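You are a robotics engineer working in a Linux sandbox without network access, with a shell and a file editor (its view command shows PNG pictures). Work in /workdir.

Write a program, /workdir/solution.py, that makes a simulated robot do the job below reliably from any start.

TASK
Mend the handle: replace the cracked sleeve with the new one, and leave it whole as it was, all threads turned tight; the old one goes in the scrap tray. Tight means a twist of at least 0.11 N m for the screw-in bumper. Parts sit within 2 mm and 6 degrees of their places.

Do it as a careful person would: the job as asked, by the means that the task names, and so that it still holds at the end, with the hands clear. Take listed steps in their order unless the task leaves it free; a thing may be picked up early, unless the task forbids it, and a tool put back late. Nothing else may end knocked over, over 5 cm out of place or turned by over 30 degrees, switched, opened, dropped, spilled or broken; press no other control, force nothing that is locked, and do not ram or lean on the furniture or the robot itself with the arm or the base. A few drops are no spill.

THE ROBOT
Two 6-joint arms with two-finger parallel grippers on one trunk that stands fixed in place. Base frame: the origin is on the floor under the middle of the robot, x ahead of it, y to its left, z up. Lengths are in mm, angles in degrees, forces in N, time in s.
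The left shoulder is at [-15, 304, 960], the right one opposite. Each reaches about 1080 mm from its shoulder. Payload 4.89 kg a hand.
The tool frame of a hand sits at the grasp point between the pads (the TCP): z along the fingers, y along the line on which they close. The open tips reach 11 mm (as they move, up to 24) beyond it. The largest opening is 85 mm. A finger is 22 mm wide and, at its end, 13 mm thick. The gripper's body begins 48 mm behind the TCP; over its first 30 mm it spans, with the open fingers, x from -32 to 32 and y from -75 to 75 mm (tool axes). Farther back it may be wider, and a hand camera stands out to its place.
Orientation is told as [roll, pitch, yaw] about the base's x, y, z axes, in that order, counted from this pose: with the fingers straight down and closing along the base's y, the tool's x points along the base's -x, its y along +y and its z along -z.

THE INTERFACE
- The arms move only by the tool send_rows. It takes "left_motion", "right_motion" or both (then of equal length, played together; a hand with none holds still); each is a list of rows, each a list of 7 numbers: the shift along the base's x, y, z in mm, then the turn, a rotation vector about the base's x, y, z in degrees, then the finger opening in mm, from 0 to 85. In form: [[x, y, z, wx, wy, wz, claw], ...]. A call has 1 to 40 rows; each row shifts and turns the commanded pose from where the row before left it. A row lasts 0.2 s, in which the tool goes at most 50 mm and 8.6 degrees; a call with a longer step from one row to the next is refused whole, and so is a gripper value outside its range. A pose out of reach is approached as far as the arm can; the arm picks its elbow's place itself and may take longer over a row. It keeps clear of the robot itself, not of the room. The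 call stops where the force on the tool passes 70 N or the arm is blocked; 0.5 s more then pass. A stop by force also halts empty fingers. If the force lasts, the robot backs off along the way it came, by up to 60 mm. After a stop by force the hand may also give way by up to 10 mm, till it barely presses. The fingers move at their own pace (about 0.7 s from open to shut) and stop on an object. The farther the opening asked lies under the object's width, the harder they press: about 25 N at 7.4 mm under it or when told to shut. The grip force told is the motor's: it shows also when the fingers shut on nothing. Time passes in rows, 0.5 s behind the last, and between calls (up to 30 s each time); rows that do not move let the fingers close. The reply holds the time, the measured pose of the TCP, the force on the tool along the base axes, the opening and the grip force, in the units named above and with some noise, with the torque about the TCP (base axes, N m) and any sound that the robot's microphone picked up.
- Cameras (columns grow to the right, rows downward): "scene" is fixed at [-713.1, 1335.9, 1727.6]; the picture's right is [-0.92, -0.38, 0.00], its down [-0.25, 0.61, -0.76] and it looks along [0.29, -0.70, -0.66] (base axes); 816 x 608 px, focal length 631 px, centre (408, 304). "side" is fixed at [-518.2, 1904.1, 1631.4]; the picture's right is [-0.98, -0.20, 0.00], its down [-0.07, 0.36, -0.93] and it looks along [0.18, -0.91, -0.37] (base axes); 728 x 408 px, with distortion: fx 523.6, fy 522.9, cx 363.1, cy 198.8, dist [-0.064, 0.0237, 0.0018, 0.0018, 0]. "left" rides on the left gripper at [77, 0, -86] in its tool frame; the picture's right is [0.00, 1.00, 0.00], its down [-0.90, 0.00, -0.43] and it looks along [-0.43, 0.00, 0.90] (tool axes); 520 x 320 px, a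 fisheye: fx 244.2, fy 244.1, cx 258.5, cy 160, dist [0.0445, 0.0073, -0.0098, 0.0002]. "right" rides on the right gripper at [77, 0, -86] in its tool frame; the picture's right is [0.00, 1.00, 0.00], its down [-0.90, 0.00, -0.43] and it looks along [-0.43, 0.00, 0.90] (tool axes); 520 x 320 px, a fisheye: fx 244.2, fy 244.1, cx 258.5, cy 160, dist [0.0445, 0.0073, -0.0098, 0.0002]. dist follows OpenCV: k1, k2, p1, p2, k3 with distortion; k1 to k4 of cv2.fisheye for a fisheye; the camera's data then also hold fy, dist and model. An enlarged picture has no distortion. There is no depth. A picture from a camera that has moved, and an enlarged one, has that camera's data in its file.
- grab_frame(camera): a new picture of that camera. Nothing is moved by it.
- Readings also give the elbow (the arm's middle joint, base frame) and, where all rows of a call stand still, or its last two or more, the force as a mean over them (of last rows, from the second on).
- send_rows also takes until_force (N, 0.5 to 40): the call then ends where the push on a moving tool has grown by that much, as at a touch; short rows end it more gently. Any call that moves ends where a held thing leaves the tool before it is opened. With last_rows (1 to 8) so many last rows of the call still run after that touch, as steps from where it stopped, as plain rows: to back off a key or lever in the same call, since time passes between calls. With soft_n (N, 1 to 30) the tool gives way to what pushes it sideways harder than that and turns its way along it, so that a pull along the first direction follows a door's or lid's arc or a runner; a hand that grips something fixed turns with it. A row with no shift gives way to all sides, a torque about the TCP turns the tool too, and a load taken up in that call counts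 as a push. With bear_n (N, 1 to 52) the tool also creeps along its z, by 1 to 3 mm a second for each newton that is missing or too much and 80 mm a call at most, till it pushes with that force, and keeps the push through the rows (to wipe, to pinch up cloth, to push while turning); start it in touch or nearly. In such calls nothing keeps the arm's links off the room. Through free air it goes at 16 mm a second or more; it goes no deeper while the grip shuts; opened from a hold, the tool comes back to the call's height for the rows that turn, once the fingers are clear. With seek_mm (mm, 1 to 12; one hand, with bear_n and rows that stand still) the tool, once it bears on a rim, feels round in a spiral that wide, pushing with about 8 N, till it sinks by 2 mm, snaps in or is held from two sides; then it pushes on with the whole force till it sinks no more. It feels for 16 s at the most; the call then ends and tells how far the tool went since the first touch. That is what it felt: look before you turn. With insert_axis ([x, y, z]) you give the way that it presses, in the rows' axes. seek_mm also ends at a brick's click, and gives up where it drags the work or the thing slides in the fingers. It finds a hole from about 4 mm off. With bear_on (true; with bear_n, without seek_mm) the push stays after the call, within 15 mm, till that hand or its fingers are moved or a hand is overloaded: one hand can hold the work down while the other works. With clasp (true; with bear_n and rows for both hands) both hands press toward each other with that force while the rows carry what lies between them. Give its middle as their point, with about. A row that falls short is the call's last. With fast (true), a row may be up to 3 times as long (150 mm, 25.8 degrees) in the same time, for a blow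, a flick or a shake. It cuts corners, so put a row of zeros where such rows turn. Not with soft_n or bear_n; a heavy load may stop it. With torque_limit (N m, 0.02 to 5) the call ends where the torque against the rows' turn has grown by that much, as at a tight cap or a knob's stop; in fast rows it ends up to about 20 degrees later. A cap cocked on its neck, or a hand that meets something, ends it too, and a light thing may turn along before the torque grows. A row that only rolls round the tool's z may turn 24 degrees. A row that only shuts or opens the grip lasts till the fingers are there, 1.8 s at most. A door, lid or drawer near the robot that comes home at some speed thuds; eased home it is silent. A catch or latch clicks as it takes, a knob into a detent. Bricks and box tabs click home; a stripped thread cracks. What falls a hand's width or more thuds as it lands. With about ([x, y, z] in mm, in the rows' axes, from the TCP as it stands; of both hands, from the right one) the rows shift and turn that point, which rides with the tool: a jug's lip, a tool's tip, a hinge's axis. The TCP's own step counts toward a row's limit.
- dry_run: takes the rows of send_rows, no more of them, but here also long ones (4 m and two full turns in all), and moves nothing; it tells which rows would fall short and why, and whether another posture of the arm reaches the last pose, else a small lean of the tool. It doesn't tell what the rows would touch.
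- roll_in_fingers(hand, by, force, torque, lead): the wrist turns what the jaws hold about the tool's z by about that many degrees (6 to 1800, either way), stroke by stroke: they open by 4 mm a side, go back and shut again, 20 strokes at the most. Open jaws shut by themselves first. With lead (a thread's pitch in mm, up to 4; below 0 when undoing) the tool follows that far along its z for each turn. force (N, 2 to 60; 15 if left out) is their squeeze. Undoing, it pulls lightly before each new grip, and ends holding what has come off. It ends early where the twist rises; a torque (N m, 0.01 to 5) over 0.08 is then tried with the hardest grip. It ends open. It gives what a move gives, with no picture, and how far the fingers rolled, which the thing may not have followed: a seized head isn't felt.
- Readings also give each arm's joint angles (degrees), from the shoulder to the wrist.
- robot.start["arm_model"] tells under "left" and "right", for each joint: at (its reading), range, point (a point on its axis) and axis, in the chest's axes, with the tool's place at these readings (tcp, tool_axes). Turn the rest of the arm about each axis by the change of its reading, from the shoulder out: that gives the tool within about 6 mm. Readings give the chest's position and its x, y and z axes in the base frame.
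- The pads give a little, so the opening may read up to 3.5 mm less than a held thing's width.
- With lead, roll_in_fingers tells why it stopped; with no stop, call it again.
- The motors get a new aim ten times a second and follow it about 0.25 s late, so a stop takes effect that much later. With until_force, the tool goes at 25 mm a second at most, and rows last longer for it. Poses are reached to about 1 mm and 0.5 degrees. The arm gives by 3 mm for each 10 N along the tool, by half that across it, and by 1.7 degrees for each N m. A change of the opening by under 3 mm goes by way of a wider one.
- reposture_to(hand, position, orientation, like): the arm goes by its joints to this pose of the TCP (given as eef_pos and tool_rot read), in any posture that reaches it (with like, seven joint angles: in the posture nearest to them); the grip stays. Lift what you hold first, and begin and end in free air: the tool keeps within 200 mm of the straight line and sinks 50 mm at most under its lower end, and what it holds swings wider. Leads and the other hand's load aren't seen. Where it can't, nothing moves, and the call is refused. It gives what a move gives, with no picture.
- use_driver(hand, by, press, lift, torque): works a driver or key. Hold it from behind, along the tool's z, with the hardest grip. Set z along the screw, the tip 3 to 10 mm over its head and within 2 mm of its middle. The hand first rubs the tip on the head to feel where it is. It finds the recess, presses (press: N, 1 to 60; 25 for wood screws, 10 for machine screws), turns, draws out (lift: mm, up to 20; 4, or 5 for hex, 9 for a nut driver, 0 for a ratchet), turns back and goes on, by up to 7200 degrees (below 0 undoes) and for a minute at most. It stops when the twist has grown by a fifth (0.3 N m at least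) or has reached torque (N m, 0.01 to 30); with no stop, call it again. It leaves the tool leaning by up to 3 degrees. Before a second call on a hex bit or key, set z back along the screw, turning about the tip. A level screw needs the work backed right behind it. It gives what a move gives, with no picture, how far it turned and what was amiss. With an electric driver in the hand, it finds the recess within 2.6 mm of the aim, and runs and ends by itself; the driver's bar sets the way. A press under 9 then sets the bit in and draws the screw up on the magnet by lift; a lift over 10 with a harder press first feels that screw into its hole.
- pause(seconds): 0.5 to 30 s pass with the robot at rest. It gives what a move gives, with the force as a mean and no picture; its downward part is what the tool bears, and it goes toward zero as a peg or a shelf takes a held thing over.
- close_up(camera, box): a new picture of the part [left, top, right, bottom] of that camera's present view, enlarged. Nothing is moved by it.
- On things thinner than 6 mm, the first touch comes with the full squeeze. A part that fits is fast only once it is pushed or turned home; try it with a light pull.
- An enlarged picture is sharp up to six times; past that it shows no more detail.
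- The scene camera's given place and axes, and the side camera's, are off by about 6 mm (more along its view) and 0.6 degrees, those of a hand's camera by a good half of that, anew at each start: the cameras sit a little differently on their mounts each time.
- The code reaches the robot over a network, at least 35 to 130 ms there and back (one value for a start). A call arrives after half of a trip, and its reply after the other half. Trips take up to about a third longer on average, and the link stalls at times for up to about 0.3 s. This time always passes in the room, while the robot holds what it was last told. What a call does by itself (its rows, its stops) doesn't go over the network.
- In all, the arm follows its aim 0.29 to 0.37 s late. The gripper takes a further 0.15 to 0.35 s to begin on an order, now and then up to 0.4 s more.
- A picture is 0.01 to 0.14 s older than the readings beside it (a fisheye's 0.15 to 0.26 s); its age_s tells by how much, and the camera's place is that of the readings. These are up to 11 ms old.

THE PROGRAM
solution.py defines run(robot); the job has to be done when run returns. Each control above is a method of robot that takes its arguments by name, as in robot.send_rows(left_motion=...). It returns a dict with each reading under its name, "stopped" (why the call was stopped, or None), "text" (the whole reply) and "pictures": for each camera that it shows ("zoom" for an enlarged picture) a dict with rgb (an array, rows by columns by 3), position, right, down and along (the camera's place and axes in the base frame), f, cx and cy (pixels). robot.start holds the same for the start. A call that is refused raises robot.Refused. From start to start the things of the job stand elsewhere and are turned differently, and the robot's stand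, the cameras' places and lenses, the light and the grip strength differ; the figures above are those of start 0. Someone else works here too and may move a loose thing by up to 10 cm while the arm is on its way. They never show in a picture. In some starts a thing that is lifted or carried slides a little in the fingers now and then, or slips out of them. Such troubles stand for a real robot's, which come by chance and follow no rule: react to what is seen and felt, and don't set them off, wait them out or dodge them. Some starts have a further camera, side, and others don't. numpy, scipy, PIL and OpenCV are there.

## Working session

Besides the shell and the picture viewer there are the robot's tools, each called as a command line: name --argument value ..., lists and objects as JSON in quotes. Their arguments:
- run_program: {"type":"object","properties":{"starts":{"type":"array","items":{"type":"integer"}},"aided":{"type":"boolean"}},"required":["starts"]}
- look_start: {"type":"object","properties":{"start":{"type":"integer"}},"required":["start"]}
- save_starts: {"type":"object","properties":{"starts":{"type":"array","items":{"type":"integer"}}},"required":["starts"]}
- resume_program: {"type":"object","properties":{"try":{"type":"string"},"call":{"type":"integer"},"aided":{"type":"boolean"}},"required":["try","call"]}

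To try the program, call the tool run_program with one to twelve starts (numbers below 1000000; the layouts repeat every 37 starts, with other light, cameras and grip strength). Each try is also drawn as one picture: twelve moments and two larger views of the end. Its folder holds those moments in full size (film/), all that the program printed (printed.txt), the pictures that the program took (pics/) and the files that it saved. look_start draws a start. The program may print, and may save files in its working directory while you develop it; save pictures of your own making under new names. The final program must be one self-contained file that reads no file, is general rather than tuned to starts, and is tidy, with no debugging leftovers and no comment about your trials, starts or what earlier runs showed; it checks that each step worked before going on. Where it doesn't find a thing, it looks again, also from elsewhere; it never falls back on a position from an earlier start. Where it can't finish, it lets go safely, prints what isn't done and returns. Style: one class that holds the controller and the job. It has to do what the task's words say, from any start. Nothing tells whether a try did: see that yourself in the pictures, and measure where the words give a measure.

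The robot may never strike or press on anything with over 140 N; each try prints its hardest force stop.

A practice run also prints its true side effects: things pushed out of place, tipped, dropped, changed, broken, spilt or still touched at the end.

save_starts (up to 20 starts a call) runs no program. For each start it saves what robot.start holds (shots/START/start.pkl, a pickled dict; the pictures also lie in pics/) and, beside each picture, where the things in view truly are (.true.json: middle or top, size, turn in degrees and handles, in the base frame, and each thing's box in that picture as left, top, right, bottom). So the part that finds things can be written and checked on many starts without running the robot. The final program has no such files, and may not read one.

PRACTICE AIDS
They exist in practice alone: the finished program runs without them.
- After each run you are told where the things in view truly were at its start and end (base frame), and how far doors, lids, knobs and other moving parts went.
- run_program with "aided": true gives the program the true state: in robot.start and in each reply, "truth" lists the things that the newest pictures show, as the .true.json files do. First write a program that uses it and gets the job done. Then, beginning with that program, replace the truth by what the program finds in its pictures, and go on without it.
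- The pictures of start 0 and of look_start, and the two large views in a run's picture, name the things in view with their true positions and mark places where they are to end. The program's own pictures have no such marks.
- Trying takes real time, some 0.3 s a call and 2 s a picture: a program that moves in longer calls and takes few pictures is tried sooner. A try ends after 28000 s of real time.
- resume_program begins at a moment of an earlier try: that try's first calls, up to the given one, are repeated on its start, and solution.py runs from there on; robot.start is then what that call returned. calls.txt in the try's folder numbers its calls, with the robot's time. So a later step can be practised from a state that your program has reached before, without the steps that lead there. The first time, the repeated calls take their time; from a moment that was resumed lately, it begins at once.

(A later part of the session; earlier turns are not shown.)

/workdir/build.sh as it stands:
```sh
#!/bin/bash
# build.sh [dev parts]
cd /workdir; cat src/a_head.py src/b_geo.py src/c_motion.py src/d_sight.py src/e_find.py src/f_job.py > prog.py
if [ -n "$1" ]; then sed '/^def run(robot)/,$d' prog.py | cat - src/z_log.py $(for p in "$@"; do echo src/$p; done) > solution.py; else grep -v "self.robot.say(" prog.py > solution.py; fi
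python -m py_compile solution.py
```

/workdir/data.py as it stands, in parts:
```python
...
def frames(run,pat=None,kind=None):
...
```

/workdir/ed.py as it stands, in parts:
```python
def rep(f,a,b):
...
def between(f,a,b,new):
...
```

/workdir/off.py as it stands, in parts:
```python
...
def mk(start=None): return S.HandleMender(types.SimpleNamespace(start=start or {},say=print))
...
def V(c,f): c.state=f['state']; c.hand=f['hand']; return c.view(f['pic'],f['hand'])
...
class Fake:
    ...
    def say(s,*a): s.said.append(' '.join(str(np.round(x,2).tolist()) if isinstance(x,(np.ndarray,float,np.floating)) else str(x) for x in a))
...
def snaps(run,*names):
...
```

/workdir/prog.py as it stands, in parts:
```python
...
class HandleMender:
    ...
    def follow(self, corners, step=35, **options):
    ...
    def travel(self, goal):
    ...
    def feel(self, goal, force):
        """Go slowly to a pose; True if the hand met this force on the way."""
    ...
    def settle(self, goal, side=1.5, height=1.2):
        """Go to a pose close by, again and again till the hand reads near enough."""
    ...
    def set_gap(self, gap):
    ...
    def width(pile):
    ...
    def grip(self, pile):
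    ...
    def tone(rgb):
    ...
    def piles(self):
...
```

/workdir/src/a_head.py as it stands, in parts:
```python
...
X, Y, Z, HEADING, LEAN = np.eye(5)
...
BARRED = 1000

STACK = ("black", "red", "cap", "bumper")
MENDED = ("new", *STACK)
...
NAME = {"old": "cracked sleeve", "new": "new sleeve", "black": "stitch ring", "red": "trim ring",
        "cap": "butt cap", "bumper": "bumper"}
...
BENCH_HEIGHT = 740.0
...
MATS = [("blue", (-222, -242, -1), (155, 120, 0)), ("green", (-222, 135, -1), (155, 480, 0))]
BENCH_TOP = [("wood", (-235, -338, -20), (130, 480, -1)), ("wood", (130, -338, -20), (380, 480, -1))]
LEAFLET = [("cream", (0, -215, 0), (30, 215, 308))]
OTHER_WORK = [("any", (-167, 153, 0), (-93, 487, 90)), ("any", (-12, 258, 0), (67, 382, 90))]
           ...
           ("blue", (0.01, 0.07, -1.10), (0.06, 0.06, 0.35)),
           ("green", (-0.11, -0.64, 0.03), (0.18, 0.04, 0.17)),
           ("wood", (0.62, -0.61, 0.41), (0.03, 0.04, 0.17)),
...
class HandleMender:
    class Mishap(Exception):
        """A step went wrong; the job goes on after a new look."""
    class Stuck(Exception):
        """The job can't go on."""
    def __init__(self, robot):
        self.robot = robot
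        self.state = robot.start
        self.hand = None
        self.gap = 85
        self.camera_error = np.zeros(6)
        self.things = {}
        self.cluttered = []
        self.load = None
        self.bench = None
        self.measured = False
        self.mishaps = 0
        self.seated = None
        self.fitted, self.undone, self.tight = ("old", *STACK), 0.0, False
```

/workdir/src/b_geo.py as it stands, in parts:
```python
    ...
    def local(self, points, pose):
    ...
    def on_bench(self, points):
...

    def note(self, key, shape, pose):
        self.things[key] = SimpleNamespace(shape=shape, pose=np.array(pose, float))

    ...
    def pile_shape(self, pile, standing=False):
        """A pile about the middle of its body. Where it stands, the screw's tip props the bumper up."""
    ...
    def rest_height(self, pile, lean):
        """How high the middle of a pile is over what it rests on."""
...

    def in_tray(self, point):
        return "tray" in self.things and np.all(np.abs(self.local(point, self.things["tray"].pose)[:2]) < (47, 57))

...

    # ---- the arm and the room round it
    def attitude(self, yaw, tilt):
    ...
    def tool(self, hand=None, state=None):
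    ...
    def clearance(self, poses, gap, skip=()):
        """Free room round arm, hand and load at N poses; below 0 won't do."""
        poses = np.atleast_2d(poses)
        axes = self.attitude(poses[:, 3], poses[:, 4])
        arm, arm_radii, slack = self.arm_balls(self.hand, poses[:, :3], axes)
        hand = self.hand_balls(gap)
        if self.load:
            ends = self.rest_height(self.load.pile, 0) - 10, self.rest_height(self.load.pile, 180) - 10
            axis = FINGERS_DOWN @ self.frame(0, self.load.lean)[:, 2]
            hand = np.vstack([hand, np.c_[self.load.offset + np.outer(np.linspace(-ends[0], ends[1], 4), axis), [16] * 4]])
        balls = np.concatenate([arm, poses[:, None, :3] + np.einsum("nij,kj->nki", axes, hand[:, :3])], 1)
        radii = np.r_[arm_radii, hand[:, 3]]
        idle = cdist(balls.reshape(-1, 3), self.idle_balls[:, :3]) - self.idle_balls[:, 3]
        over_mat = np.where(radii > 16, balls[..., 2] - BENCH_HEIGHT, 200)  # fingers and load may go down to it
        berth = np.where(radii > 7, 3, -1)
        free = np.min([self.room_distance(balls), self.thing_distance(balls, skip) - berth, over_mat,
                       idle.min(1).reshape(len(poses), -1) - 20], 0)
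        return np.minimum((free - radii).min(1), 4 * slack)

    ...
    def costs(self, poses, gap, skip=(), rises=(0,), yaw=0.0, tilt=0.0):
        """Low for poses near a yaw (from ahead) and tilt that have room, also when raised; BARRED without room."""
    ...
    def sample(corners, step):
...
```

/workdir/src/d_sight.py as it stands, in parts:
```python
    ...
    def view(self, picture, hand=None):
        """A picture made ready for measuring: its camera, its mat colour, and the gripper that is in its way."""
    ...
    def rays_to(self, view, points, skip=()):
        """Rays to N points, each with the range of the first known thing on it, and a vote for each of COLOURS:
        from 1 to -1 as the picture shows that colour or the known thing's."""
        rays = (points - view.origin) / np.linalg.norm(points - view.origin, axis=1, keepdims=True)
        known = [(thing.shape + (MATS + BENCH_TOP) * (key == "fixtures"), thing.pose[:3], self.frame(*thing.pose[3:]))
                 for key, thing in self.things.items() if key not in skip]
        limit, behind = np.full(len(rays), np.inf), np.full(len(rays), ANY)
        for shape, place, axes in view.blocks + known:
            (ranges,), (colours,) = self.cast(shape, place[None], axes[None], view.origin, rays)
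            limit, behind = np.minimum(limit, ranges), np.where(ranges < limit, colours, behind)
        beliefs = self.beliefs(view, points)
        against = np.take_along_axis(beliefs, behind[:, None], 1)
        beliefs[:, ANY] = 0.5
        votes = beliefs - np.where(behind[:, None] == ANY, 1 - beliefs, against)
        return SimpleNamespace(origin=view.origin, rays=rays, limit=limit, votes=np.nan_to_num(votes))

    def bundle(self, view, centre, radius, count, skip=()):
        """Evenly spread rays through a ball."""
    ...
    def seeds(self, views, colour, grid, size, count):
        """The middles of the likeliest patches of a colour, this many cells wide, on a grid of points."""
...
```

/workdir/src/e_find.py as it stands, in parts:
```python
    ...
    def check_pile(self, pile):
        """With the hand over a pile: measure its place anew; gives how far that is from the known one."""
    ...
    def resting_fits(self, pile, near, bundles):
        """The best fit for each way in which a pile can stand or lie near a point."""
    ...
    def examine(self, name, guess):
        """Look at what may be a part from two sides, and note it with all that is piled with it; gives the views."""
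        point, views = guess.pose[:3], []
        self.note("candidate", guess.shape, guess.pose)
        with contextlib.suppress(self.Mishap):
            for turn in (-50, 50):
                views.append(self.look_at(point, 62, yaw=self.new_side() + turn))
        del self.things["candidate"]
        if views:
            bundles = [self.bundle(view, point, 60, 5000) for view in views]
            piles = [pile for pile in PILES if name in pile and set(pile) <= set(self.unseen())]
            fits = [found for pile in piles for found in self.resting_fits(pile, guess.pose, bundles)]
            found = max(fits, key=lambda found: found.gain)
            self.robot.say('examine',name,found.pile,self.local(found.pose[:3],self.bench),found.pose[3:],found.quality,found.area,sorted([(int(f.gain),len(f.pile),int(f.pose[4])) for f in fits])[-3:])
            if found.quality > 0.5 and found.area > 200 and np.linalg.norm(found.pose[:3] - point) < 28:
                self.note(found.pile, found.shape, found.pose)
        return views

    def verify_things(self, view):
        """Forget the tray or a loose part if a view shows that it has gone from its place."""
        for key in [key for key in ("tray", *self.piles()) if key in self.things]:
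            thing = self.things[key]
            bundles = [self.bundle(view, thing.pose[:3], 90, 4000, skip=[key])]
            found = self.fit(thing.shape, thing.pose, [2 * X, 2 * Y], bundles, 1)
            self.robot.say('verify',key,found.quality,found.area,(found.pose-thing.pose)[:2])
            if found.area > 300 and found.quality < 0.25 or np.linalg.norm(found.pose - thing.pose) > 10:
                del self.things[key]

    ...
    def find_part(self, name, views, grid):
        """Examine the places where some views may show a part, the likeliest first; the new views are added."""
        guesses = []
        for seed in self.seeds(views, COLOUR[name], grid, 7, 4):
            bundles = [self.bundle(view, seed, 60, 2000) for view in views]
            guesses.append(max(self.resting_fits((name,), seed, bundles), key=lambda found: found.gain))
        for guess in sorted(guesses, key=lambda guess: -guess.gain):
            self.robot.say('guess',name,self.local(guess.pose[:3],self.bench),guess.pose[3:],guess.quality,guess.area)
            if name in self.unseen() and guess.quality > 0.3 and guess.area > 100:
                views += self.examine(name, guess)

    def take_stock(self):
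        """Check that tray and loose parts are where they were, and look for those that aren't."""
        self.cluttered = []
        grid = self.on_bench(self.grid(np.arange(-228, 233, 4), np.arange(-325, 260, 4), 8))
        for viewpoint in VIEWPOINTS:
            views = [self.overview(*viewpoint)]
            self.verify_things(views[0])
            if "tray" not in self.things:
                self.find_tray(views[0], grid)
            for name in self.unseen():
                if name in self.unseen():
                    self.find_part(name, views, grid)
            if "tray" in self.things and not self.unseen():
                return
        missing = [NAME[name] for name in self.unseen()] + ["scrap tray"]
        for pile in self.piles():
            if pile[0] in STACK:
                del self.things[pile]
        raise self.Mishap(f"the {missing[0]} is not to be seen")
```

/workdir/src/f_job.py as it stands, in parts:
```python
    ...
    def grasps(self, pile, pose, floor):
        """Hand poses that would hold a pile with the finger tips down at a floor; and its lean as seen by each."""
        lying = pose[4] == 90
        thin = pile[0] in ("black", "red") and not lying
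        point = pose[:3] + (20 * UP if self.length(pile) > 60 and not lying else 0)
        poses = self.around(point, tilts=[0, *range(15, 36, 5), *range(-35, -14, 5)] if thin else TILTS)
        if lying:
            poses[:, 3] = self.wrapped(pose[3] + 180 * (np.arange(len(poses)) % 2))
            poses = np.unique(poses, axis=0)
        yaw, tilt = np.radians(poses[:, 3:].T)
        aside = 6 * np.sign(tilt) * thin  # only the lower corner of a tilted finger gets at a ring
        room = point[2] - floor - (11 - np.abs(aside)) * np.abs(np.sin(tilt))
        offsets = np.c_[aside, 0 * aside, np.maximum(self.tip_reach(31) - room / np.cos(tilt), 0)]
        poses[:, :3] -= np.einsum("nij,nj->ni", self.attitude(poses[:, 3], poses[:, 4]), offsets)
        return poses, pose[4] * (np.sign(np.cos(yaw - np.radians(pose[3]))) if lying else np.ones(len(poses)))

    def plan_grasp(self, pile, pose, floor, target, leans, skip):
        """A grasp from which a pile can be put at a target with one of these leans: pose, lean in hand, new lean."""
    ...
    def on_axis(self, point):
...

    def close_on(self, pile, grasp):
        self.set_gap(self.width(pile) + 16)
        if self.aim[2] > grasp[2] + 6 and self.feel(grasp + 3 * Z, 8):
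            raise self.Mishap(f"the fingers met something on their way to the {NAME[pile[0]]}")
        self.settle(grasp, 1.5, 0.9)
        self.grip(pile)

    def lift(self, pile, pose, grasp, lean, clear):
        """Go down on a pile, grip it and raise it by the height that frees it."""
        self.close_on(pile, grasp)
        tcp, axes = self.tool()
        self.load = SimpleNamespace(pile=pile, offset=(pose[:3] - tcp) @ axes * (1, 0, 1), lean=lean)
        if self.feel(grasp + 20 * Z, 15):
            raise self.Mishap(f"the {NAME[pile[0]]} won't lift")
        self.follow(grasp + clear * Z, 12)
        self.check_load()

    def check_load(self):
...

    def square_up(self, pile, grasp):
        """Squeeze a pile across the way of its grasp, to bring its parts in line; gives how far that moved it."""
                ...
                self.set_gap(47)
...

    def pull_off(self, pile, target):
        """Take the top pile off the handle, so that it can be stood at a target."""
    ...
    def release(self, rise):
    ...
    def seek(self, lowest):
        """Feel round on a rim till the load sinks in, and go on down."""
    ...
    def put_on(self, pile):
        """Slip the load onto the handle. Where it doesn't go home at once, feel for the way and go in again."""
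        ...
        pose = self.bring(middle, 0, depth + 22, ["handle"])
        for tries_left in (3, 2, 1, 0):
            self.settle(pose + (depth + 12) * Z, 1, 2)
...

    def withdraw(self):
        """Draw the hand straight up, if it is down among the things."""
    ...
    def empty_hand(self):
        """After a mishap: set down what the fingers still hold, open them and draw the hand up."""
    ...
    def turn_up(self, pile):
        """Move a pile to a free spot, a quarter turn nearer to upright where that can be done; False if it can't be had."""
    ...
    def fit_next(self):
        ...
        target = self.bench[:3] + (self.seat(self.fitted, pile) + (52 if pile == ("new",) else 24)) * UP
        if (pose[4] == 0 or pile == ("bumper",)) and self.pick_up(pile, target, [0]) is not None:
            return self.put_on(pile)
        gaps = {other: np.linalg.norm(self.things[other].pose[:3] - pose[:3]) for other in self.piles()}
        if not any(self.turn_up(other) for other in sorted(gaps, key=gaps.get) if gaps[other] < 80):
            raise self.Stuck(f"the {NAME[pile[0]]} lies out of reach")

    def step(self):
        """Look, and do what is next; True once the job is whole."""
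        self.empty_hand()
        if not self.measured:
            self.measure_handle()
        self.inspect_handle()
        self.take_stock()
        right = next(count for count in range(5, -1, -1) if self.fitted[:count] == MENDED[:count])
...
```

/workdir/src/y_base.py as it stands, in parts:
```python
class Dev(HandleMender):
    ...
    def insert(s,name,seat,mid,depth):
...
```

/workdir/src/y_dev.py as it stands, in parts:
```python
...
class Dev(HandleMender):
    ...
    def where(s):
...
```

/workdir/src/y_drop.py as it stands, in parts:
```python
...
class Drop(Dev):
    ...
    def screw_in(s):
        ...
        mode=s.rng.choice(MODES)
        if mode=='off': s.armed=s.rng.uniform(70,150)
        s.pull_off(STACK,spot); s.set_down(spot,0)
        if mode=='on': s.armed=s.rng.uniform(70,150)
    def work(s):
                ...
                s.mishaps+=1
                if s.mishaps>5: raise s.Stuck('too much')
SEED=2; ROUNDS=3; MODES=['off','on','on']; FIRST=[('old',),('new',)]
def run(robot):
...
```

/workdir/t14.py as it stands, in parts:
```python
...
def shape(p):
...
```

View /workdir/v/a.png

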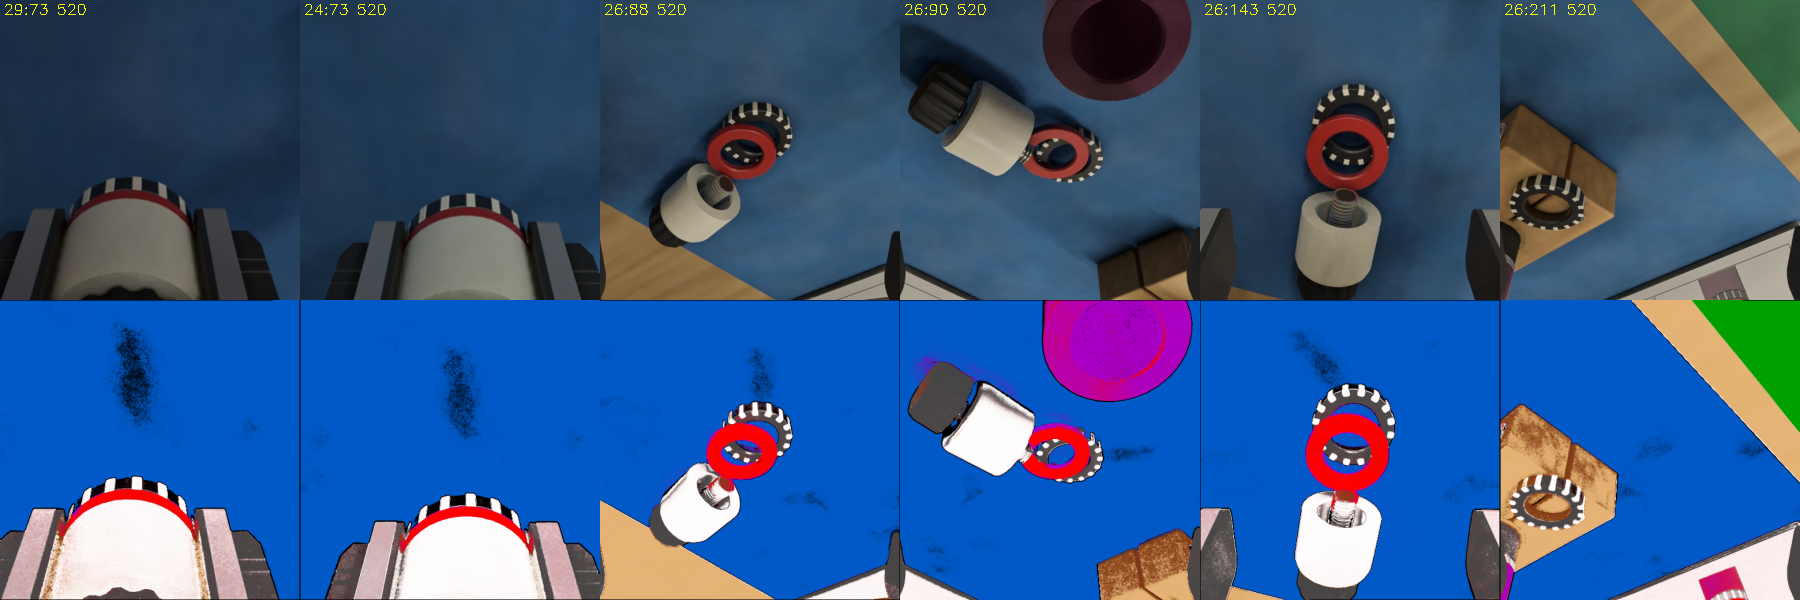

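View /workdir/v/b.png

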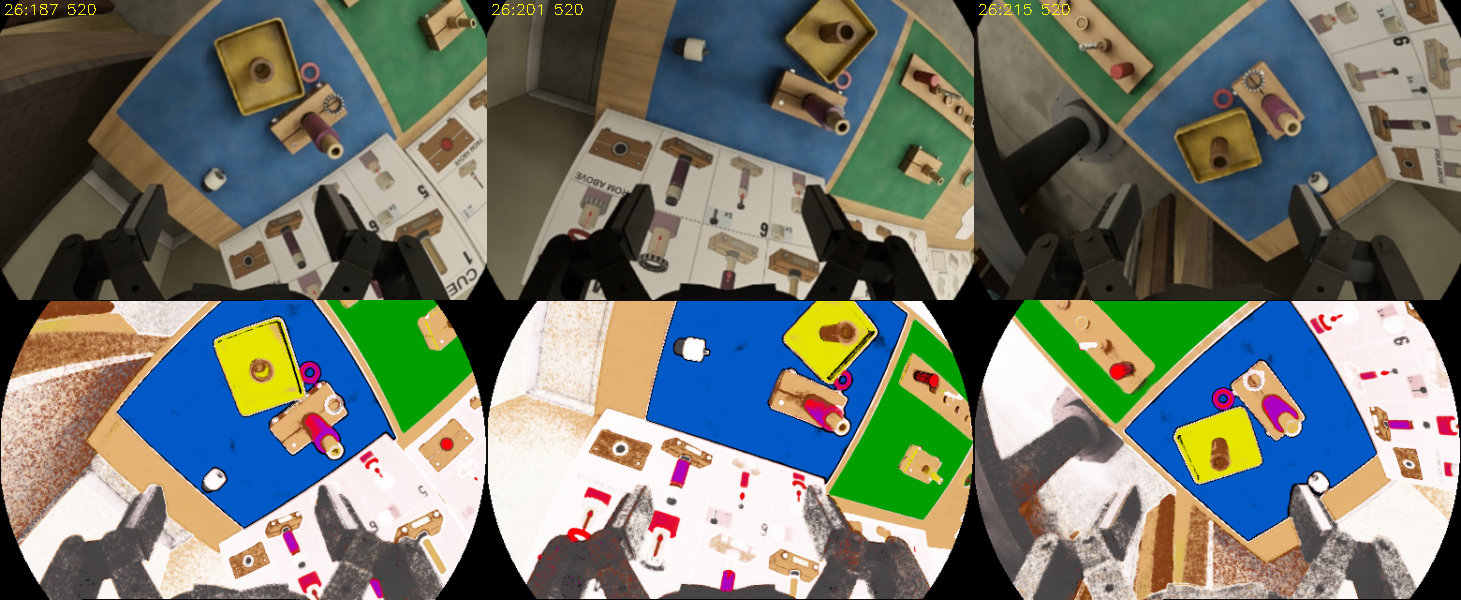

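```bash
cd /workdir && python - <<'E'
from off import *
for run,n in(('021_start29',73),('021_start24',73)):
    f=next(f for f in frames(run) if f['n']==n); c=mk(); v=V(c,f); rgb=f['pic']['rgb']; h,w=rgb.shape[:2]
    t=c.tone(rgb[int(.12*h):int(.38*h),int(.41*w):int(.47*w)] if '29' in run else rgb[int(.2*h):int(.42*h),int(.5*w):int(.56*w)]).reshape(-1,3)-v.mat
    print(t.mean(0),t.std(0),v.mat)
E
```

```text
[ 0.12 -0.04  0.13] [0.02 0.01 0.03] [-0.48  0.37  3.95]
[ 0.11 -0.04  0.12] [0.02 0.01 0.02] [-0.52  0.34  4.1 ]
```

```bash
cd /workdir && python - <<'E'
from ed import *
rep('a_head.py','''           ("green", (-0.11''','''           ("blue", (0.12, -0.04, 0.00), (0.04, 0.03, 0.30)),
           ("green", (-0.11''')
rep('a_head.py','''LEAFLET =''','''FLOOR = [("stitch", (-4000, -4000, -741), (4000, 4000, -740))]
LEAFLET =''')
rep('d_sight.py','(MATS + BENCH_TOP) *','(MATS + BENCH_TOP + FLOOR) *')
between('b_geo.py','    def in_tray(','    # ---- the arm','''    def in_tray(self, points):
        tray = self.things.get("tray")
        return bool(tray) and np.all(np.abs(self.local(points, tray.pose)[..., :2]) < (47, 57), -1)

    def floor_under(self, points):
        on_clamp = np.all(np.abs(self.local(points, self.bench)[..., :2]) < (30, 56), -1)
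        return BENCH_HEIGHT + 30 * on_clamp + 4 * self.in_tray(points)

''')
rep('b_geo.py','''    def note(self, key, shape, pose):
        self.things[key] = SimpleNamespace(shape=shape, pose=np.array(pose, float))''','''    def note(self, key, shape, pose, strewn=False):
        self.things[key] = SimpleNamespace(shape=shape, pose=np.array(pose, float), strewn=strewn)''')
rep('e_find.py','self.note(found.pile, found.shape, found.pose)','self.note(found.pile, found.shape, found.pose, strewn=len(found.pile) > 1)')
rep('e_find.py','''np.arange(-325, 260, 4), 8))
''','''np.arange(-325, 260, 4), 0))
        grid[..., 2] = self.floor_under(grid) + 6
''')
rep('e_find.py','found.area > 300 and found.quality < 0.25','found.area > 300 and found.quality < 0')
rep('e_find.py','guess.quality > 0.3 and guess.area > 100','guess.quality > 0.25 and guess.area > 150')
between('f_job.py','    def close_on(','    def lift(','''    def close_on(self, pile, grasp, spare=16):
        self.set_gap(self.width(pile) + spare)
        if self.aim[2] > grasp[2] + 6 and self.feel(grasp + 3 * Z, 8):
            raise self.Mishap(f"the fingers met something on their way to the {NAME[pile[0]]}")
        self.settle(grasp, 1.5, 0.9)
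        self.grip(pile)

''')
between('f_job.py','    def square_up(','    def pull_off(','''    def cross_turn(self, pile, grasp):
        """A turn that brings the hand across an upright grasp of a standing pile; 0 if there is no room for one."""
        for turn in (90, -90, 65, -65) if abs(grasp[4]) < 1 else ():
            sweep = self.sample(np.array([grasp, grasp + turn * HEADING]) + 50 * Z, 10)
            if self.costs(np.vstack([sweep, sweep[-1] - 25 * Z, sweep[-1] - 50 * Z]), 58, [pile]).max() < BARRED:
                return turn
        return 0

    def square_up(self, pile, grasp, turn):
        """Squeeze a pile across the way of its grasp, to bring its parts in line; gives how far that moved it."""
        self.follow(grasp + turn * HEADING + 50 * Z)
        self.close_on(pile, grasp + turn * HEADING, 27)
        tcp, axes = self.tool()
        shift = np.r_[axes[:, 1] * (axes[:, 1] @ (tcp - grasp[:3])), 0, 0]
        self.set_gap(58)
        self.follow([self.pose() + 50 * Z, grasp + shift + 50 * Z], 15)
        return shift

    def pick_up(self, pile, target, leans):
        """Pick up a loose pile so that it can be put at a target; gives its lean there, None if that can't be."""
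        for _ in range(3):
            pose, strewn = self.things[pile].pose, self.things[pile].strewn
            floor = pose[2] - self.rest_height(pile, pose[4]) + (0.3 if pile[0] in RINGS else 1.5)
            plan = self.plan_grasp(pile, pose, floor, target, leans, [pile])
            if plan is None:
                return None
            grasp, lean, new_lean = plan
            turn = self.cross_turn(pile, grasp) if pile[0] in RINGS and len(pile) > 1 else 0
            if strewn and pile[0] in RINGS and not turn and self.on_axis(target):
                return None
            over = grasp + 55 * Z
            if np.linalg.norm(self.pose() - over) > 12:
                self.set_gap(65)
                self.travel(over)
            shift = self.check_pile(pile)
            if np.linalg.norm(shift) < 8:
                del self.things[pile]
                if turn:
                    shift = shift + self.square_up(pile, grasp + shift, turn)
                self.lift(pile, pose + shift, grasp + shift, lean, 45)
                return new_lean
        raise self.Mishap(f"the {NAME[pile[0]]} isn't where it was")

''')
rep('f_job.py','thin = pile[0] in ("black", "red") and not lying','thin = pile[0] in RINGS and not lying')
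rep('a_head.py','''STACK = ("black", "red", "cap", "bumper")''','''RINGS = ("black", "red")
STACK = (*RINGS, "cap", "bumper")''')
between('f_job.py','''        for tries_left in (3, 2, 1, 0):''','''    def withdraw(''','''        aim = pose
        for attempt in range(4):
            self.settle(aim + (depth + 12) * Z, 1, 2)
            self.feel(aim - 4 * Z, 6)
            self.robot.say('put on',pile[0],self.tool()[0][2]-pose[2])
            if self.tool()[0][2] > pose[2] + depth / 2:
                self.seek(pose[2] - 4)
                self.robot.say('sought',self.tool()[0]-pose[:3])
            self.check_load()
            x, y, short = self.tool()[0] - pose[:3]
            entered = short < depth - 3 and np.hypot(x, y) < 7
            if entered and short < (4 if "bumper" in pile and attempt < 3 else depth / 2):
                return self.release(depth / 2 + 35)
            self.follow(np.r_[self.aim[:2], pose[2] + depth + 12, pose[3:]], 10)
            if entered:
                aim = pose + x * X + y * Y
            elif attempt:
                break
        raise self.Mishap(f"the {NAME[pile[0]]} won't go onto the handle")

''')
E
sed -i 's/strewn=len(found.pile) > 1/strewn=True/; ' src/e_find.py; python - <<'E'
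import sys; sys.path.insert(0,'/workdir')
from ed import *
import os; os.chdir('/workdir')
rep('f_job.py','''            turn = self.cross_turn(pile, grasp) if pile[0] in RINGS and len(pile) > 1 else 0
            if strewn and pile[0] in RINGS and not turn and self.on_axis(target):
                return None
''','''            stacked = pile[0] in RINGS and len(pile) > 1
            turn = self.cross_turn(pile, grasp) if stacked else 0
            if stacked and strewn and not turn and self.on_axis(target):
                return None
''')
E
./build.sh y_dev.py; cat > t20.py <<'E'
from off import *
for name,n,c,a,r in snaps('021_start26','take_stock'):
    if n<180 or n>260: continue
    print(n,[k for k in c.things])
    for k in c.things.values(): k.strewn=False
    grid=c.on_bench(c.grid(np.arange(-228,233,4),np.arange(-325,260,4),0)); grid[...,2]=c.floor_under(grid)+6
    c.note(('red',),c.pile_shape(('red',)),[702,329,742,0,0])
    for f in [f for f in r.fs if not f['zoom'] and f['n']>n][:5]:
        c.state=f['state']; v=c.view(f['pic'],c.hand); out=[]
        for seed in c.seeds([v],'stitch',grid,7,4):
            g=max(c.resting_fits(('black',),seed,[c.bundle(v,seed,60,2000)]),key=lambda q:q.gain); out.append((c.local(g.pose[:3],c.bench).round().astype(int).tolist(),round(g.quality,2),int(g.area)))
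        print(f['n'],str(out).replace('np.float64',''))
    pile=('red',); pose=c.things[pile].pose
    for gap in (47,41):
        best=None
        for dy in (0,5,10):
            poses,_=c.grasps(pile,pose,740.3); 
            c.ahead+=dy; poses,_=c.grasps(pile,pose,740.3); c.ahead-=dy
            fr=np.min([c.clearance(poses+h*S.Z,gap,[pile]) for h in(0,30,60)],0); k=fr.argmax(); print(gap,dy,fr[k].round(1),poses[k,3:])
    break
E
python t20.py
```

```text
185 ['fixtures', 'handle', 'leaflet', 'other leaflet', 'tray', ('cap', 'bumper'), ('old',)]
187 [([1, 45, 33], (0.7), 548), ([118, -200, 16], (0.14), 565), ([-16, -205, 16], (0.66), 254), ([91, 3, 3], (0.87), 118)]
201 [([-230, 92, 3], (0.04), 226), ([29, -39, 16], (0.48), 79), ([-167, 115, 16], (-0.41), 197), ([-172, 119, 16], (-0.36), 220)]
215 [([-1, 45, 33], (0.81), 525), ([-235, -213, 3], (0.07), 220), ([27, 123, 16], (0.72), 237), ([24, 123, 16], (0.74), 243)]
229 [([-232, 123, 16], (0.8), 152), ([-139, 127, 3], (-0.06), 514), ([-147, 115, 16], (-0.12), 197), ([-139, 126, 3], (-0.04), 531)]
239 [([5, 47, 33], (0.62), 537), ([-217, -180, 16], (0.62), 163), ([150, 111, 3], (0.29), 209), ([-226, 106, 3], (0.33), 316)]
47 0 -1.4 [18.76  0.  ]
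47 5 -1.0 [23.76  0.  ]
47 10 -1.6 [28.76  0.  ]
41 0 -4.3 [18.76 15.  ]
41 5 -4.0 [23.76  0.  ]
41 10 -4.6 [28.76  0.  ]
```

```bash
cd /workdir && python - <<'E'
from ed import *
rep('b_geo.py','berth = np.where(radii > 7, 3, -1)','berth = self.berth - 4 * (radii < 7)  # the finger tips go slowly and may come nearer')
rep('a_head.py','''        self.gap = 85
''','''        self.gap = 85
        self.berth = 3
''')
between('f_job.py','''        if (pose[4] == 0 or pile''','''    def step(''','''        gaps = {other: np.linalg.norm(self.things[other].pose[:3] - pose[:3]) for other in self.piles()}
        for berth in (3, -1):
            self.berth = berth
            if (pose[4] == 0 or pile == ("bumper",)) and self.pick_up(pile, target, [0]) is not None:
                return self.put_on(pile)
            if any(self.turn_up(other) for other in sorted(gaps, key=gaps.get) if gaps[other] < 80):
                return
        raise self.Stuck(f"the {NAME[pile[0]]} lies out of reach")

''')
rep('f_job.py','''        self.empty_hand()
        if not self.measured''','''        self.empty_hand()
        self.berth = 3
        if not self.measured''')
rep('y_drop.py',"SEED=2; ROUNDS=3; MODES=['off','on','on']; FIRST=[('old',),('new',)]","SEED=3; ROUNDS=3; MODES=['off','on']; FIRST=[]")
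rep('y_drop.py',"s.mishaps>5","s.mishaps>6")
rep('y_drop.py',"if mode=='off': s.armed=s.rng.uniform(70,150)","if mode=='off': s.armed=s.rng.uniform(60,260)")
rep('y_drop.py',"if mode=='on': s.armed=s.rng.uniform(70,150)","if mode=='on': s.armed=s.rng.uniform(30,220)")
E
./build.sh y_dev.py y_drop.py; echo ok
```

```text
ok
```

run_program --starts '[35,36,3,5,8,12]' --aided true

```text
start 35: the program ran to its end; ended at 774 s after 352 calls; force stops 0; side effects: none; picture: runs/022_start35/film.png
truly, at the start (base frame, mm): sleeve middle [780.0, 161.0, 772.0], turned 141.0 degrees; cream butt cap middle [844.0, 264.0, 872.0], turned -45.0 degrees; screw-in bumper middle [844.0, 264.0, 875.0], turned -45.0 degrees; cracked sleeve middle [844.0, 264.0, 818.0], turned -45.0 degrees; scrap tray top [928.0, 87.0, 744.0], turned 164.0 degrees; nickel joint pin middle [583.0, 341.0, 788.0], turned -45.0 degrees; brass joint ring middle [544.0, 379.0, 760.0], turned -45.0 degrees; red joint protector middle [621.0, 303.0, 774.0], turned -45.0 degrees; black joint ring middle [506.0, 417.0, 760.0], turned -45.0 degrees; cream joint collar middle [468.0, 455.0, 766.0], turned -45.0 degrees; joint parts board middle [525.0, 398.0, 755.0], turned -45.0 degrees; purple stitch ring middle [430.0, 494.0, 761.0], turned -45.0 degrees
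truly, at the end (base frame, mm): sleeve middle [844.0, 264.0, 818.0], turned 138.0 degrees; black stitch ring middle [808.0, 248.0, 755.0], turned -45.0 degrees; red trim ring middle [809.0, 237.0, 755.0], turned -47.0 degrees; cream butt cap middle [787.0, 123.0, 755.0], turned -30.0 degrees; screw-in bumper middle [778.0, 239.0, 750.0], turned -180.0 degrees; cracked sleeve middle [928.0, 84.0, 776.0], turned -45.0 degrees; scrap tray top [928.0, 87.0, 744.0], turned 164.0 degrees; red joint protector middle [621.0, 303.0, 774.0], turned -45.0 degrees; scrap tray middle [928.0, 87.0, 754.0], turned 164.0 degrees; nickel joint pin middle [583.0, 341.0, 788.0], turned -45.0 degrees; brass joint ring middle [544.0, 379.0, 760.0], turned -45.0 degrees; joint parts board middle [525.0, 398.0, 755.0], turned -45.0 degrees; handle leaflet middle [1102.0, 370.0, 873.0], turned -48.0 degrees; black joint ring middle [506.0, 417.0, 760.0], turned -45.0 degrees; cream joint collar middle [468.0, 455.0, 766.0], turned -45.0 degrees
Giving up, as too much. Not done: the stitch ring isn't fitted; the trim ring isn't fitted; the butt cap isn't fitted; the bumper isn't fitted; the bumper isn't tightened.

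start 36: the program ran to its end; ended at 1302 s after 608 calls; force stops 0; side effects: none; picture: runs/022_start36/film.png
truly, at the start (base frame, mm): sleeve middle [809.0, 220.0, 772.0], turned -17.0 degrees; black stitch ring middle [844.0, 334.0, 853.0], turned -45.0 degrees; cream butt cap middle [844.0, 334.0, 872.0], turned -45.0 degrees; screw-in bumper middle [844.0, 334.0, 875.0], turned -45.0 degrees; cracked sleeve middle [844.0, 334.0, 818.0], turned -45.0 degrees; scrap tray top [964.0, 257.0, 744.0], turned -45.0 degrees; nickel joint pin middle [583.0, 412.0, 788.0], turned -45.0 degrees; cream joint collar middle [468.0, 526.0, 766.0], turned -45.0 degrees; black joint ring middle [506.0, 488.0, 760.0], turned -45.0 degrees; brass joint ring middle [544.0, 450.0, 760.0], turned -45.0 degrees; purple stitch ring middle [430.0, 564.0, 761.0], turned -45.0 degrees; joint parts board middle [525.0, 469.0, 755.0], turned -45.0 degrees; red joint protector middle [621.0, 373.0, 774.0], turned -45.0 degrees; blue chalk box middle [366.0, 663.0, 751.0], turned -37.0 degrees; green tip tin middle [433.0, 730.0, 748.0], turned -51.0 degrees
truly, at the end (base frame, mm): sleeve middle [844.0, 334.0, 818.0], turned -15.0 degrees; black stitch ring middle [844.0, 334.0, 853.0], turned -41.0 degrees; red trim ring middle [844.0, 334.0, 858.0], turned -136.0 degrees; cream butt cap middle [843.0, 334.0, 872.0], turned 63.0 degrees; screw-in bumper middle [844.0, 334.0, 884.0], turned -118.0 degrees; cracked sleeve middle [961.0, 256.0, 776.0], turned -43.0 degrees; scrap tray top [964.0, 257.0, 744.0], turned -45.0 degrees; scrap tray middle [964.0, 257.0, 754.0], turned -45.0 degrees; red joint protector middle [621.0, 373.0, 774.0], turned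 -45.0 degrees; nickel joint pin middle [583.0, 412.0, 788.0], turned -45.0 degrees; handle leaflet middle [1106.0, 442.0, 873.0], turned -44.0 degrees; brass joint ring middle [544.0, 450.0, 760.0], turned -45.0 degrees
Giving up, as all rounds done. Not done: the bumper isn't tightened.

start 3: the program ran to its end; ended at 726 s after 340 calls; force stops 0; side effects: none; picture: runs/022_start3/film.png
truly, at the start (base frame, mm): sleeve middle [981.0, 225.0, 772.0], turned -177.0 degrees; black stitch ring middle [808.0, 370.0, 853.0], turned -45.0 degrees; red trim ring middle [808.0, 370.0, 858.0], turned -45.0 degrees; cream butt cap middle [808.0, 370.0, 872.0], turned -45.0 degrees; screw-in bumper middle [808.0, 370.0, 875.0], turned -45.0 degrees; cracked sleeve middle [808.0, 370.0, 818.0], turned -45.0 degrees; scrap tray top [734.0, 211.0, 744.0], turned -133.0 degrees; nickel joint pin middle [547.0, 447.0, 788.0], turned -45.0 degrees; brass joint ring middle [509.0, 485.0, 760.0], turned -45.0 degrees; black joint ring middle [471.0, 523.0, 760.0], turned -45.0 degrees; cream joint collar middle [433.0, 561.0, 766.0], turned -45.0 degrees; red joint protector middle [585.0, 409.0, 774.0], turned -45.0 degrees; joint parts board middle [490.0, 504.0, 755.0], turned -45.0 degrees; purple stitch ring middle [395.0, 600.0, 761.0], turned -45.0 degrees; scrap tray middle [734.0, 211.0, 754.0], turned -133.0 degrees; pin joint leaflet middle [772.0, 807.0, 873.0], turned -45.0 degrees
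truly, at the end (base frame, mm): sleeve middle [808.0, 370.0, 818.0], turned -178.0 degrees; black stitch ring middle [808.0, 370.0, 853.0], turned -40.0 degrees; red trim ring middle [808.0, 370.0, 858.0], turned -40.0 degrees; cream butt cap middle [808.0, 370.0, 872.0], turned -40.0 degrees; screw-in bumper middle [774.0, 266.0, 762.0], turned 170.0 degrees; cracked sleeve middle [732.0, 208.0, 776.0], turned -43.0 degrees; scrap tray top [733.0, 210.0, 744.0], turned -133.0 degrees; scrap tray middle [733.0, 210.0, 754.0], turned -133.0 degrees; red joint protector middle [585.0, 409.0, 774.0], turned -45.0 degrees; nickel joint pin middle [547.0, 447.0, 788.0], turned -45.0 degrees; brass joint ring middle [509.0, 485.0, 760.0], turned -45.0 degrees; handle leaflet middle [1086.0, 501.0, 873.0], turned -46.0 degrees; joint parts board middle [490.0, 504.0, 755.0], turned -45.0 degrees; black joint ring middle [471.0, 523.0, 760.0], turned -45.0 degrees
Giving up, as too much. Not done: the bumper isn't fitted; the bumper isn't tightened.

start 5: the program ran to its end; ended at 817 s after 381 calls; force stops 0; side effects: none; picture: runs/022_start5/film.png
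truly, at the start (base frame, mm): sleeve middle [665.0, 317.0, 772.0], turned -169.0 degrees; black stitch ring middle [773.0, 334.0, 853.0], turned -45.0 degrees; cream butt cap middle [773.0, 334.0, 872.0], turned -45.0 degrees; screw-in bumper middle [773.0, 334.0, 875.0], turned -45.0 degrees; cracked sleeve middle [773.0, 334.0, 818.0], turned -45.0 degrees; scrap tray top [809.0, 146.0, 744.0], turned 122.0 degrees; nickel joint pin middle [512.0, 412.0, 788.0], turned -45.0 degrees; red joint protector middle [550.0, 373.0, 774.0], turned -45.0 degrees; brass joint ring middle [474.0, 450.0, 760.0], turned -45.0 degrees; black joint ring middle [436.0, 488.0, 760.0], turned -45.0 degrees; joint parts board middle [455.0, 469.0, 755.0], turned -45.0 degrees; cream joint collar middle [397.0, 526.0, 766.0], turned -45.0 degrees; pin joint leaflet middle [737.0, 772.0, 873.0], turned -45.0 degrees; purple stitch ring middle [359.0, 564.0, 761.0], turned -45.0 degrees
truly, at the end (base frame, mm): sleeve middle [773.0, 335.0, 818.0], turned -168.0 degrees; black stitch ring middle [744.0, 316.0, 755.0], turned -45.0 degrees; red trim ring middle [673.0, 209.0, 742.0], turned -117.0 degrees; cream butt cap middle [899.0, 262.0, 752.0], turned -146.0 degrees; screw-in bumper middle [900.0, 262.0, 766.0], turned 88.0 degrees; cracked sleeve middle [808.0, 142.0, 776.0], turned -44.0 degrees; scrap tray top [809.0, 146.0, 744.0], turned 122.0 degrees; scrap tray middle [809.0, 146.0, 754.0], turned 122.0 degrees; red joint protector middle [550.0, 373.0, 774.0], turned -45.0 degrees; nickel joint pin middle [512.0, 412.0, 788.0], turned -45.0 degrees; brass joint ring middle [474.0, 450.0, 760.0], turned -45.0 degrees; joint parts board middle [455.0, 469.0, 755.0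], turned -45.0 degrees; black joint ring middle [436.0, 488.0, 760.0], turned -45.0 degrees; handle leaflet middle [1067.0, 479.0, 873.0], turned -43.0 degrees; cream joint collar middle [397.0, 526.0, 766.0], turned -45.0 degrees
Giving up, as the stitch ring lies out of reach. Not done: the stitch ring isn't fitted; the trim ring isn't fitted; the butt cap isn't fitted; the bumper isn't fitted; the bumper isn't tightened.

start 8: the program ran to its end; ended at 981 s after 471 calls; force stops 0; side effects: none; picture: runs/022_start8/film.png
truly, at the start (base frame, mm): sleeve middle [757.0, 273.0, 772.0], turned 63.0 degrees; cream butt cap middle [879.0, 299.0, 872.0], turned -45.0 degrees; screw-in bumper middle [879.0, 299.0, 875.0], turned -45.0 degrees; cracked sleeve middle [879.0, 299.0, 818.0], turned -45.0 degrees; scrap tray top [924.0, 128.0, 744.0], turned -164.0 degrees; nickel joint pin middle [618.0, 376.0, 788.0], turned -45.0 degrees; black joint ring middle [542.0, 453.0, 760.0], turned -45.0 degrees; cream joint collar middle [503.0, 491.0, 766.0], turned -45.0 degrees; brass joint ring middle [580.0, 414.0, 760.0], turned -45.0 degrees; joint parts board middle [561.0, 433.0, 755.0], turned -45.0 degrees; red joint protector middle [656.0, 338.0, 774.0], turned -45.0 degrees; purple stitch ring middle [465.0, 529.0, 761.0], turned -45.0 degrees; blue chalk box middle [402.0, 628.0, 751.0], turned -37.0 degrees; green tip tin middle [469.0, 695.0, 748.0], turned -51.0 degrees; pin joint leaflet middle [843.0, 737.0, 873.0], turned -45.0 degrees
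truly, at the end (base frame, mm): sleeve middle [879.0, 299.0, 818.0], turned 63.0 degrees; black stitch ring middle [878.0, 299.0, 853.0], turned -44.0 degrees; red trim ring middle [878.0, 299.0, 858.0], turned -44.0 degrees; cream butt cap middle [879.0, 299.0, 872.0], turned -45.0 degrees; screw-in bumper middle [879.0, 299.0, 884.0], turned 79.0 degrees; cracked sleeve middle [927.0, 128.0, 776.0], turned -44.0 degrees; scrap tray top [924.0, 128.0, 744.0], turned -164.0 degrees; scrap tray middle [924.0, 128.0, 754.0], turned -164.0 degrees; red joint protector middle [656.0, 338.0, 774.0], turned -45.0 degrees; nickel joint pin middle [618.0, 376.0, 788.0], turned -45.0 degrees; handle leaflet middle [1151.0, 415.0, 873.0], turned -47.0 degrees; brass joint ring middle [580.0, 414.0, 760.0], turned -45.0 degrees
Giving up, as all rounds done. Not done: the bumper isn't tightened.

start 12: the program ran to its end; ended at 2043 s after 983 calls; force stops 0; side effects: none; picture: runs/022_start12/film.png
truly, at the start (base frame, mm): sleeve middle [813.0, -305.0, 772.0], turned -171.0 degrees; black stitch ring middle [683.0, -360.0, 853.0], turned -90.0 degrees; cream butt cap middle [683.0, -360.0, 872.0], turned -90.0 degrees; screw-in bumper middle [683.0, -360.0, 875.0], turned -90.0 degrees; cracked sleeve middle [683.0, -360.0, 818.0], turned -90.0 degrees; scrap tray top [521.0, -456.0, 744.0], turned 161.0 degrees; nickel joint pin middle [553.0, -121.0, 788.0], turned -90.0 degrees; black joint ring middle [553.0, -13.0, 760.0], turned -90.0 degrees; brass joint ring middle [553.0, -67.0, 760.0], turned -90.0 degrees; cream joint collar middle [553.0, 41.0, 766.0], turned -90.0 degrees; red joint protector middle [553.0, -175.0,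 774.0], turned -90.0 degrees; joint parts board middle [553.0, -40.0, 755.0], turned -90.0 degrees; purple stitch ring middle [553.0, 95.0, 761.0], turned -90.0 degrees; scrap tray middle [521.0, -456.0, 754.0], turned 161.0 degrees; blue chalk box middle [578.0, 210.0, 751.0], turned -82.0 degrees; green tip tin middle [673.0, 210.0, 748.0], turned -96.0 degrees
truly, at the end (base frame, mm): sleeve middle [683.0, -360.0, 818.0], turned -170.0 degrees; black stitch ring middle [683.0, -360.0, 853.0], turned -105.0 degrees; red trim ring middle [683.0, -360.0, 858.0], turned -135.0 degrees; cream butt cap middle [565.0, -319.0, 755.0], turned 160.0 degrees; screw-in bumper middle [566.0, -316.0, 755.0], turned -19.0 degrees; cracked sleeve middle [522.0, -455.0, 776.0], turned -15.0 degrees; scrap tray top [521.0, -456.0, 744.0], turned 161.0 degrees; red joint protector middle [553.0, -175.0, 774.0], turned -90.0 degrees; scrap tray middle [521.0, -456.0, 754.0], turned 161.0 degrees; nickel joint pin middle [553.0, -121.0, 788.0], turned -90.0 degrees; brass joint ring middle [553.0, -67.0, 760.0], turned -90.0 degrees; joint parts board middle [553.0, -40.0, 755.0], turned -90.0 degrees; black joint ring middle [553.0, -13.0, 760.0], turned -90.0 degrees; cream joint collar middle [553.0, 41.0, 766.0], turned -90.0 degrees; purple stitch ring middle [553.0, 95.0, 761.0], turned -90.0 degrees; handle leaflet middle [955.0, -459.0, 873.0], turned -90.0 degrees
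Giving up, as steps. Not done: the butt cap isn't fitted; the bumper isn't fitted; the bumper isn't tightened.
```

```bash
cd /workdir; python ev.py '022_start*' 'DROP|MISHAP|WHOLE' | sed 's/test drop tcp [^ ]* [0-9.]* //' | cut -c1-190
```

```text
== 022_start3
156 WHOLE 0 bumper[-1,1,144]/0
234 DROP black at [-12,-93,180]
234 MISHAP set_down black[-15,-94,3]/0 red[-15,-94,8]/0 cap[-11,-95,22]/0 bumper[-92,-32,10]/77
313 MISHAP set_down something lies where the load was to go tcp [-21,-139,74] 26 bumper[-33,-129,59]/76
317 MISHAP set_down something lies where the load was to go tcp [78,-119,74] 26 bumper[67,-109,60]/76
321 MISHAP set_down something lies where the load was to go tcp [100,-18,76] 26 bumper[90,-6,61]/77
325 MISHAP set_down something lies where the load was to go tcp [-120,78,74] 26 bumper[-126,64,60]/77
329 MISHAP set_down something lies where the load was to go tcp [100,77,74] 26 bumper[97,64,59]/77
333 MISHAP set_down something lies where the load was to go tcp [-101,-182,74] 26 bumper[-103,-197,59]/77
== 022_start5
160 WHOLE 0 new[2,0,78]/0 bumper[1,-1,144]/0
219 DROP black at [-104,5,135]
219 MISHAP put_on new[2,0,78]/0 black[-101,7,3]/0 red[-101,7,8]/0 cap[-102,7,22]/0 bumper[-102,7,26]/4
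257 WHOLE 1 new[2,0,78]/0 black[2,0,113]/0 red[2,0,118]/0 cap[2,0,132]/0 bumper[1,-1,144]/0
288 DROP black at [-40,10,183]
288 MISHAP set_down new[2,0,78]/0 black[-32,7,15]/90 red[-50,10,2]/0 cap[-75,-3,15]/90 bumper[-78,1,15]/95
320 MISHAP take_stock the stitch ring is not to be seen tcp [62,58,270] 85.5 new[2,0,78]/0 black[-32,7,15]/90 red[-50,10,2]/0 cap[-75,-3,15]/90 bumper[-78,1,15]/95
== 022_start8
174 WHOLE 0 bumper[1,0,144]/0
245 DROP black at [-115,4,93]
245 MISHAP set_down black[-114,5,3]/0 red[-114,5,8]/0 cap[-114,5,22]/0 bumper[-113,4,26]/0
286 WHOLE 1 bumper[1,0,144]/0
323 DROP black at [-107,11,120]
323 MISHAP set_down black[-107,11,3]/0 red[-107,11,8]/0 cap[-107,11,22]/0 bumper[-107,11,26]/0
380 WHOLE 2 black[2,1,113]/0 bumper[1,0,144]/0
424 DROP black at [-118,2,77]
424 MISHAP put_on black[-117,3,3]/0 red[-117,3,8]/0 cap[-114,2,22]/0 bumper[-114,2,26]/0
471 WHOLE 3 bumper[1,0,144]/0
== 022_start12
151 WHOLE 0 bumper[-1,0,144]/0
190 DROP black at [-67,20,180]
190 MISHAP set_down black[-116,41,3]/180 red[-84,28,2]/0 cap[-76,-20,15]/90 bumper[-70,-18,14]/93
342 WHOLE 1 black[-1,0,113]/180 bumper[-1,0,144]/0
379 DROP black at [-93,25,173]
379 MISHAP set_down black[-100,28,3]/180 red[-99,28,8]/0 cap[-101,28,22]/0 bumper[-102,28,26]/0
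419 WHOLE 2 black[-1,0,113]/180 bumper[-1,0,144]/0
482 DROP black at [-119,36,77]
482 MISHAP put_on black[-121,34,3]/180 red[-121,34,8]/0 cap[-111,60,15]/90 bumper[-110,64,15]/95
== 022_start35
152 WHOLE 0 bumper[0,1,144]/0
186 DROP black at [-39,11,181]
186 MISHAP set_down black[-39,15,15]/74 red[-44,13,16]/73 cap[-63,23,15]/90 bumper[-90,19,14]/92
238 MISHAP pick_up the stitch ring isnt where it was tcp [-110,12,80] 65.3 black[-37,15,15]/77 red[-44,5,15]/90 cap[-140,-60,15]/90 bumper[-85,18,13]/90
254 MISHAP lift the fingers didnt close on the stitch ring tcp [-111,9,25] 27.2 black[-37,15,15]/77 red[-44,5,15]/90 cap[-140,-60,15]/90 bumper[-85,18,13]/90
274 MISHAP pick_up the stitch ring isnt where it was tcp [-105,13,81] 64.7 black[-37,15,15]/77 red[-44,5,15]/90 cap[-140,-60,15]/90 bumper[-85,18,13]/90
295 MISHAP lift the fingers didnt close on the stitch ring tcp [-100,19,26] 27.9 black[-37,15,15]/77 red[-44,5,15]/90 cap[-140,-60,15]/90 bumper[-79,11,11]/81
318 MISHAP lift the fingers didnt close on the stitch ring tcp [-95,5,26] 26.2 black[-39,15,15]/90 red[-46,7,15]/90 cap[-140,-60,15]/90 bumper[-71,18,10]/77
350 MISHAP lift the fingers didnt close on the stitch ring tcp [-83,8,27] 26.5 black[-39,15,15]/90 red[-46,7,16]/90 cap[-140,-60,15]/90 bumper[-65,29,10]/77
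== 022_start36
162 WHOLE 0 bumper[0,-1,144]/0
224 DROP black at [-94,12,166]
224 MISHAP put_on black[-92,16,3]/0 red[-92,16,8]/0 cap[-88,20,22]/0 bumper[-89,19,26]/4
295 WHOLE 1 bumper[0,-1,144]/0
347 DROP black at [-110,-16,107]
347 MISHAP put_on black[-120,30,3]/0 red[-114,16,7]/19 cap[-110,-10,17]/103 bumper[-109,-18,15]/94
489 WHOLE 2 bumper[0,-1,144]/0
548 DROP black at [-82,22,185]
548 MISHAP put_on black[-73,32,3]/0 red[-73,33,8]/0 cap[-70,39,22]/0 bumper[-70,39,26]/7
608 WHOLE 3 bumper[0,-1,144]/0
```

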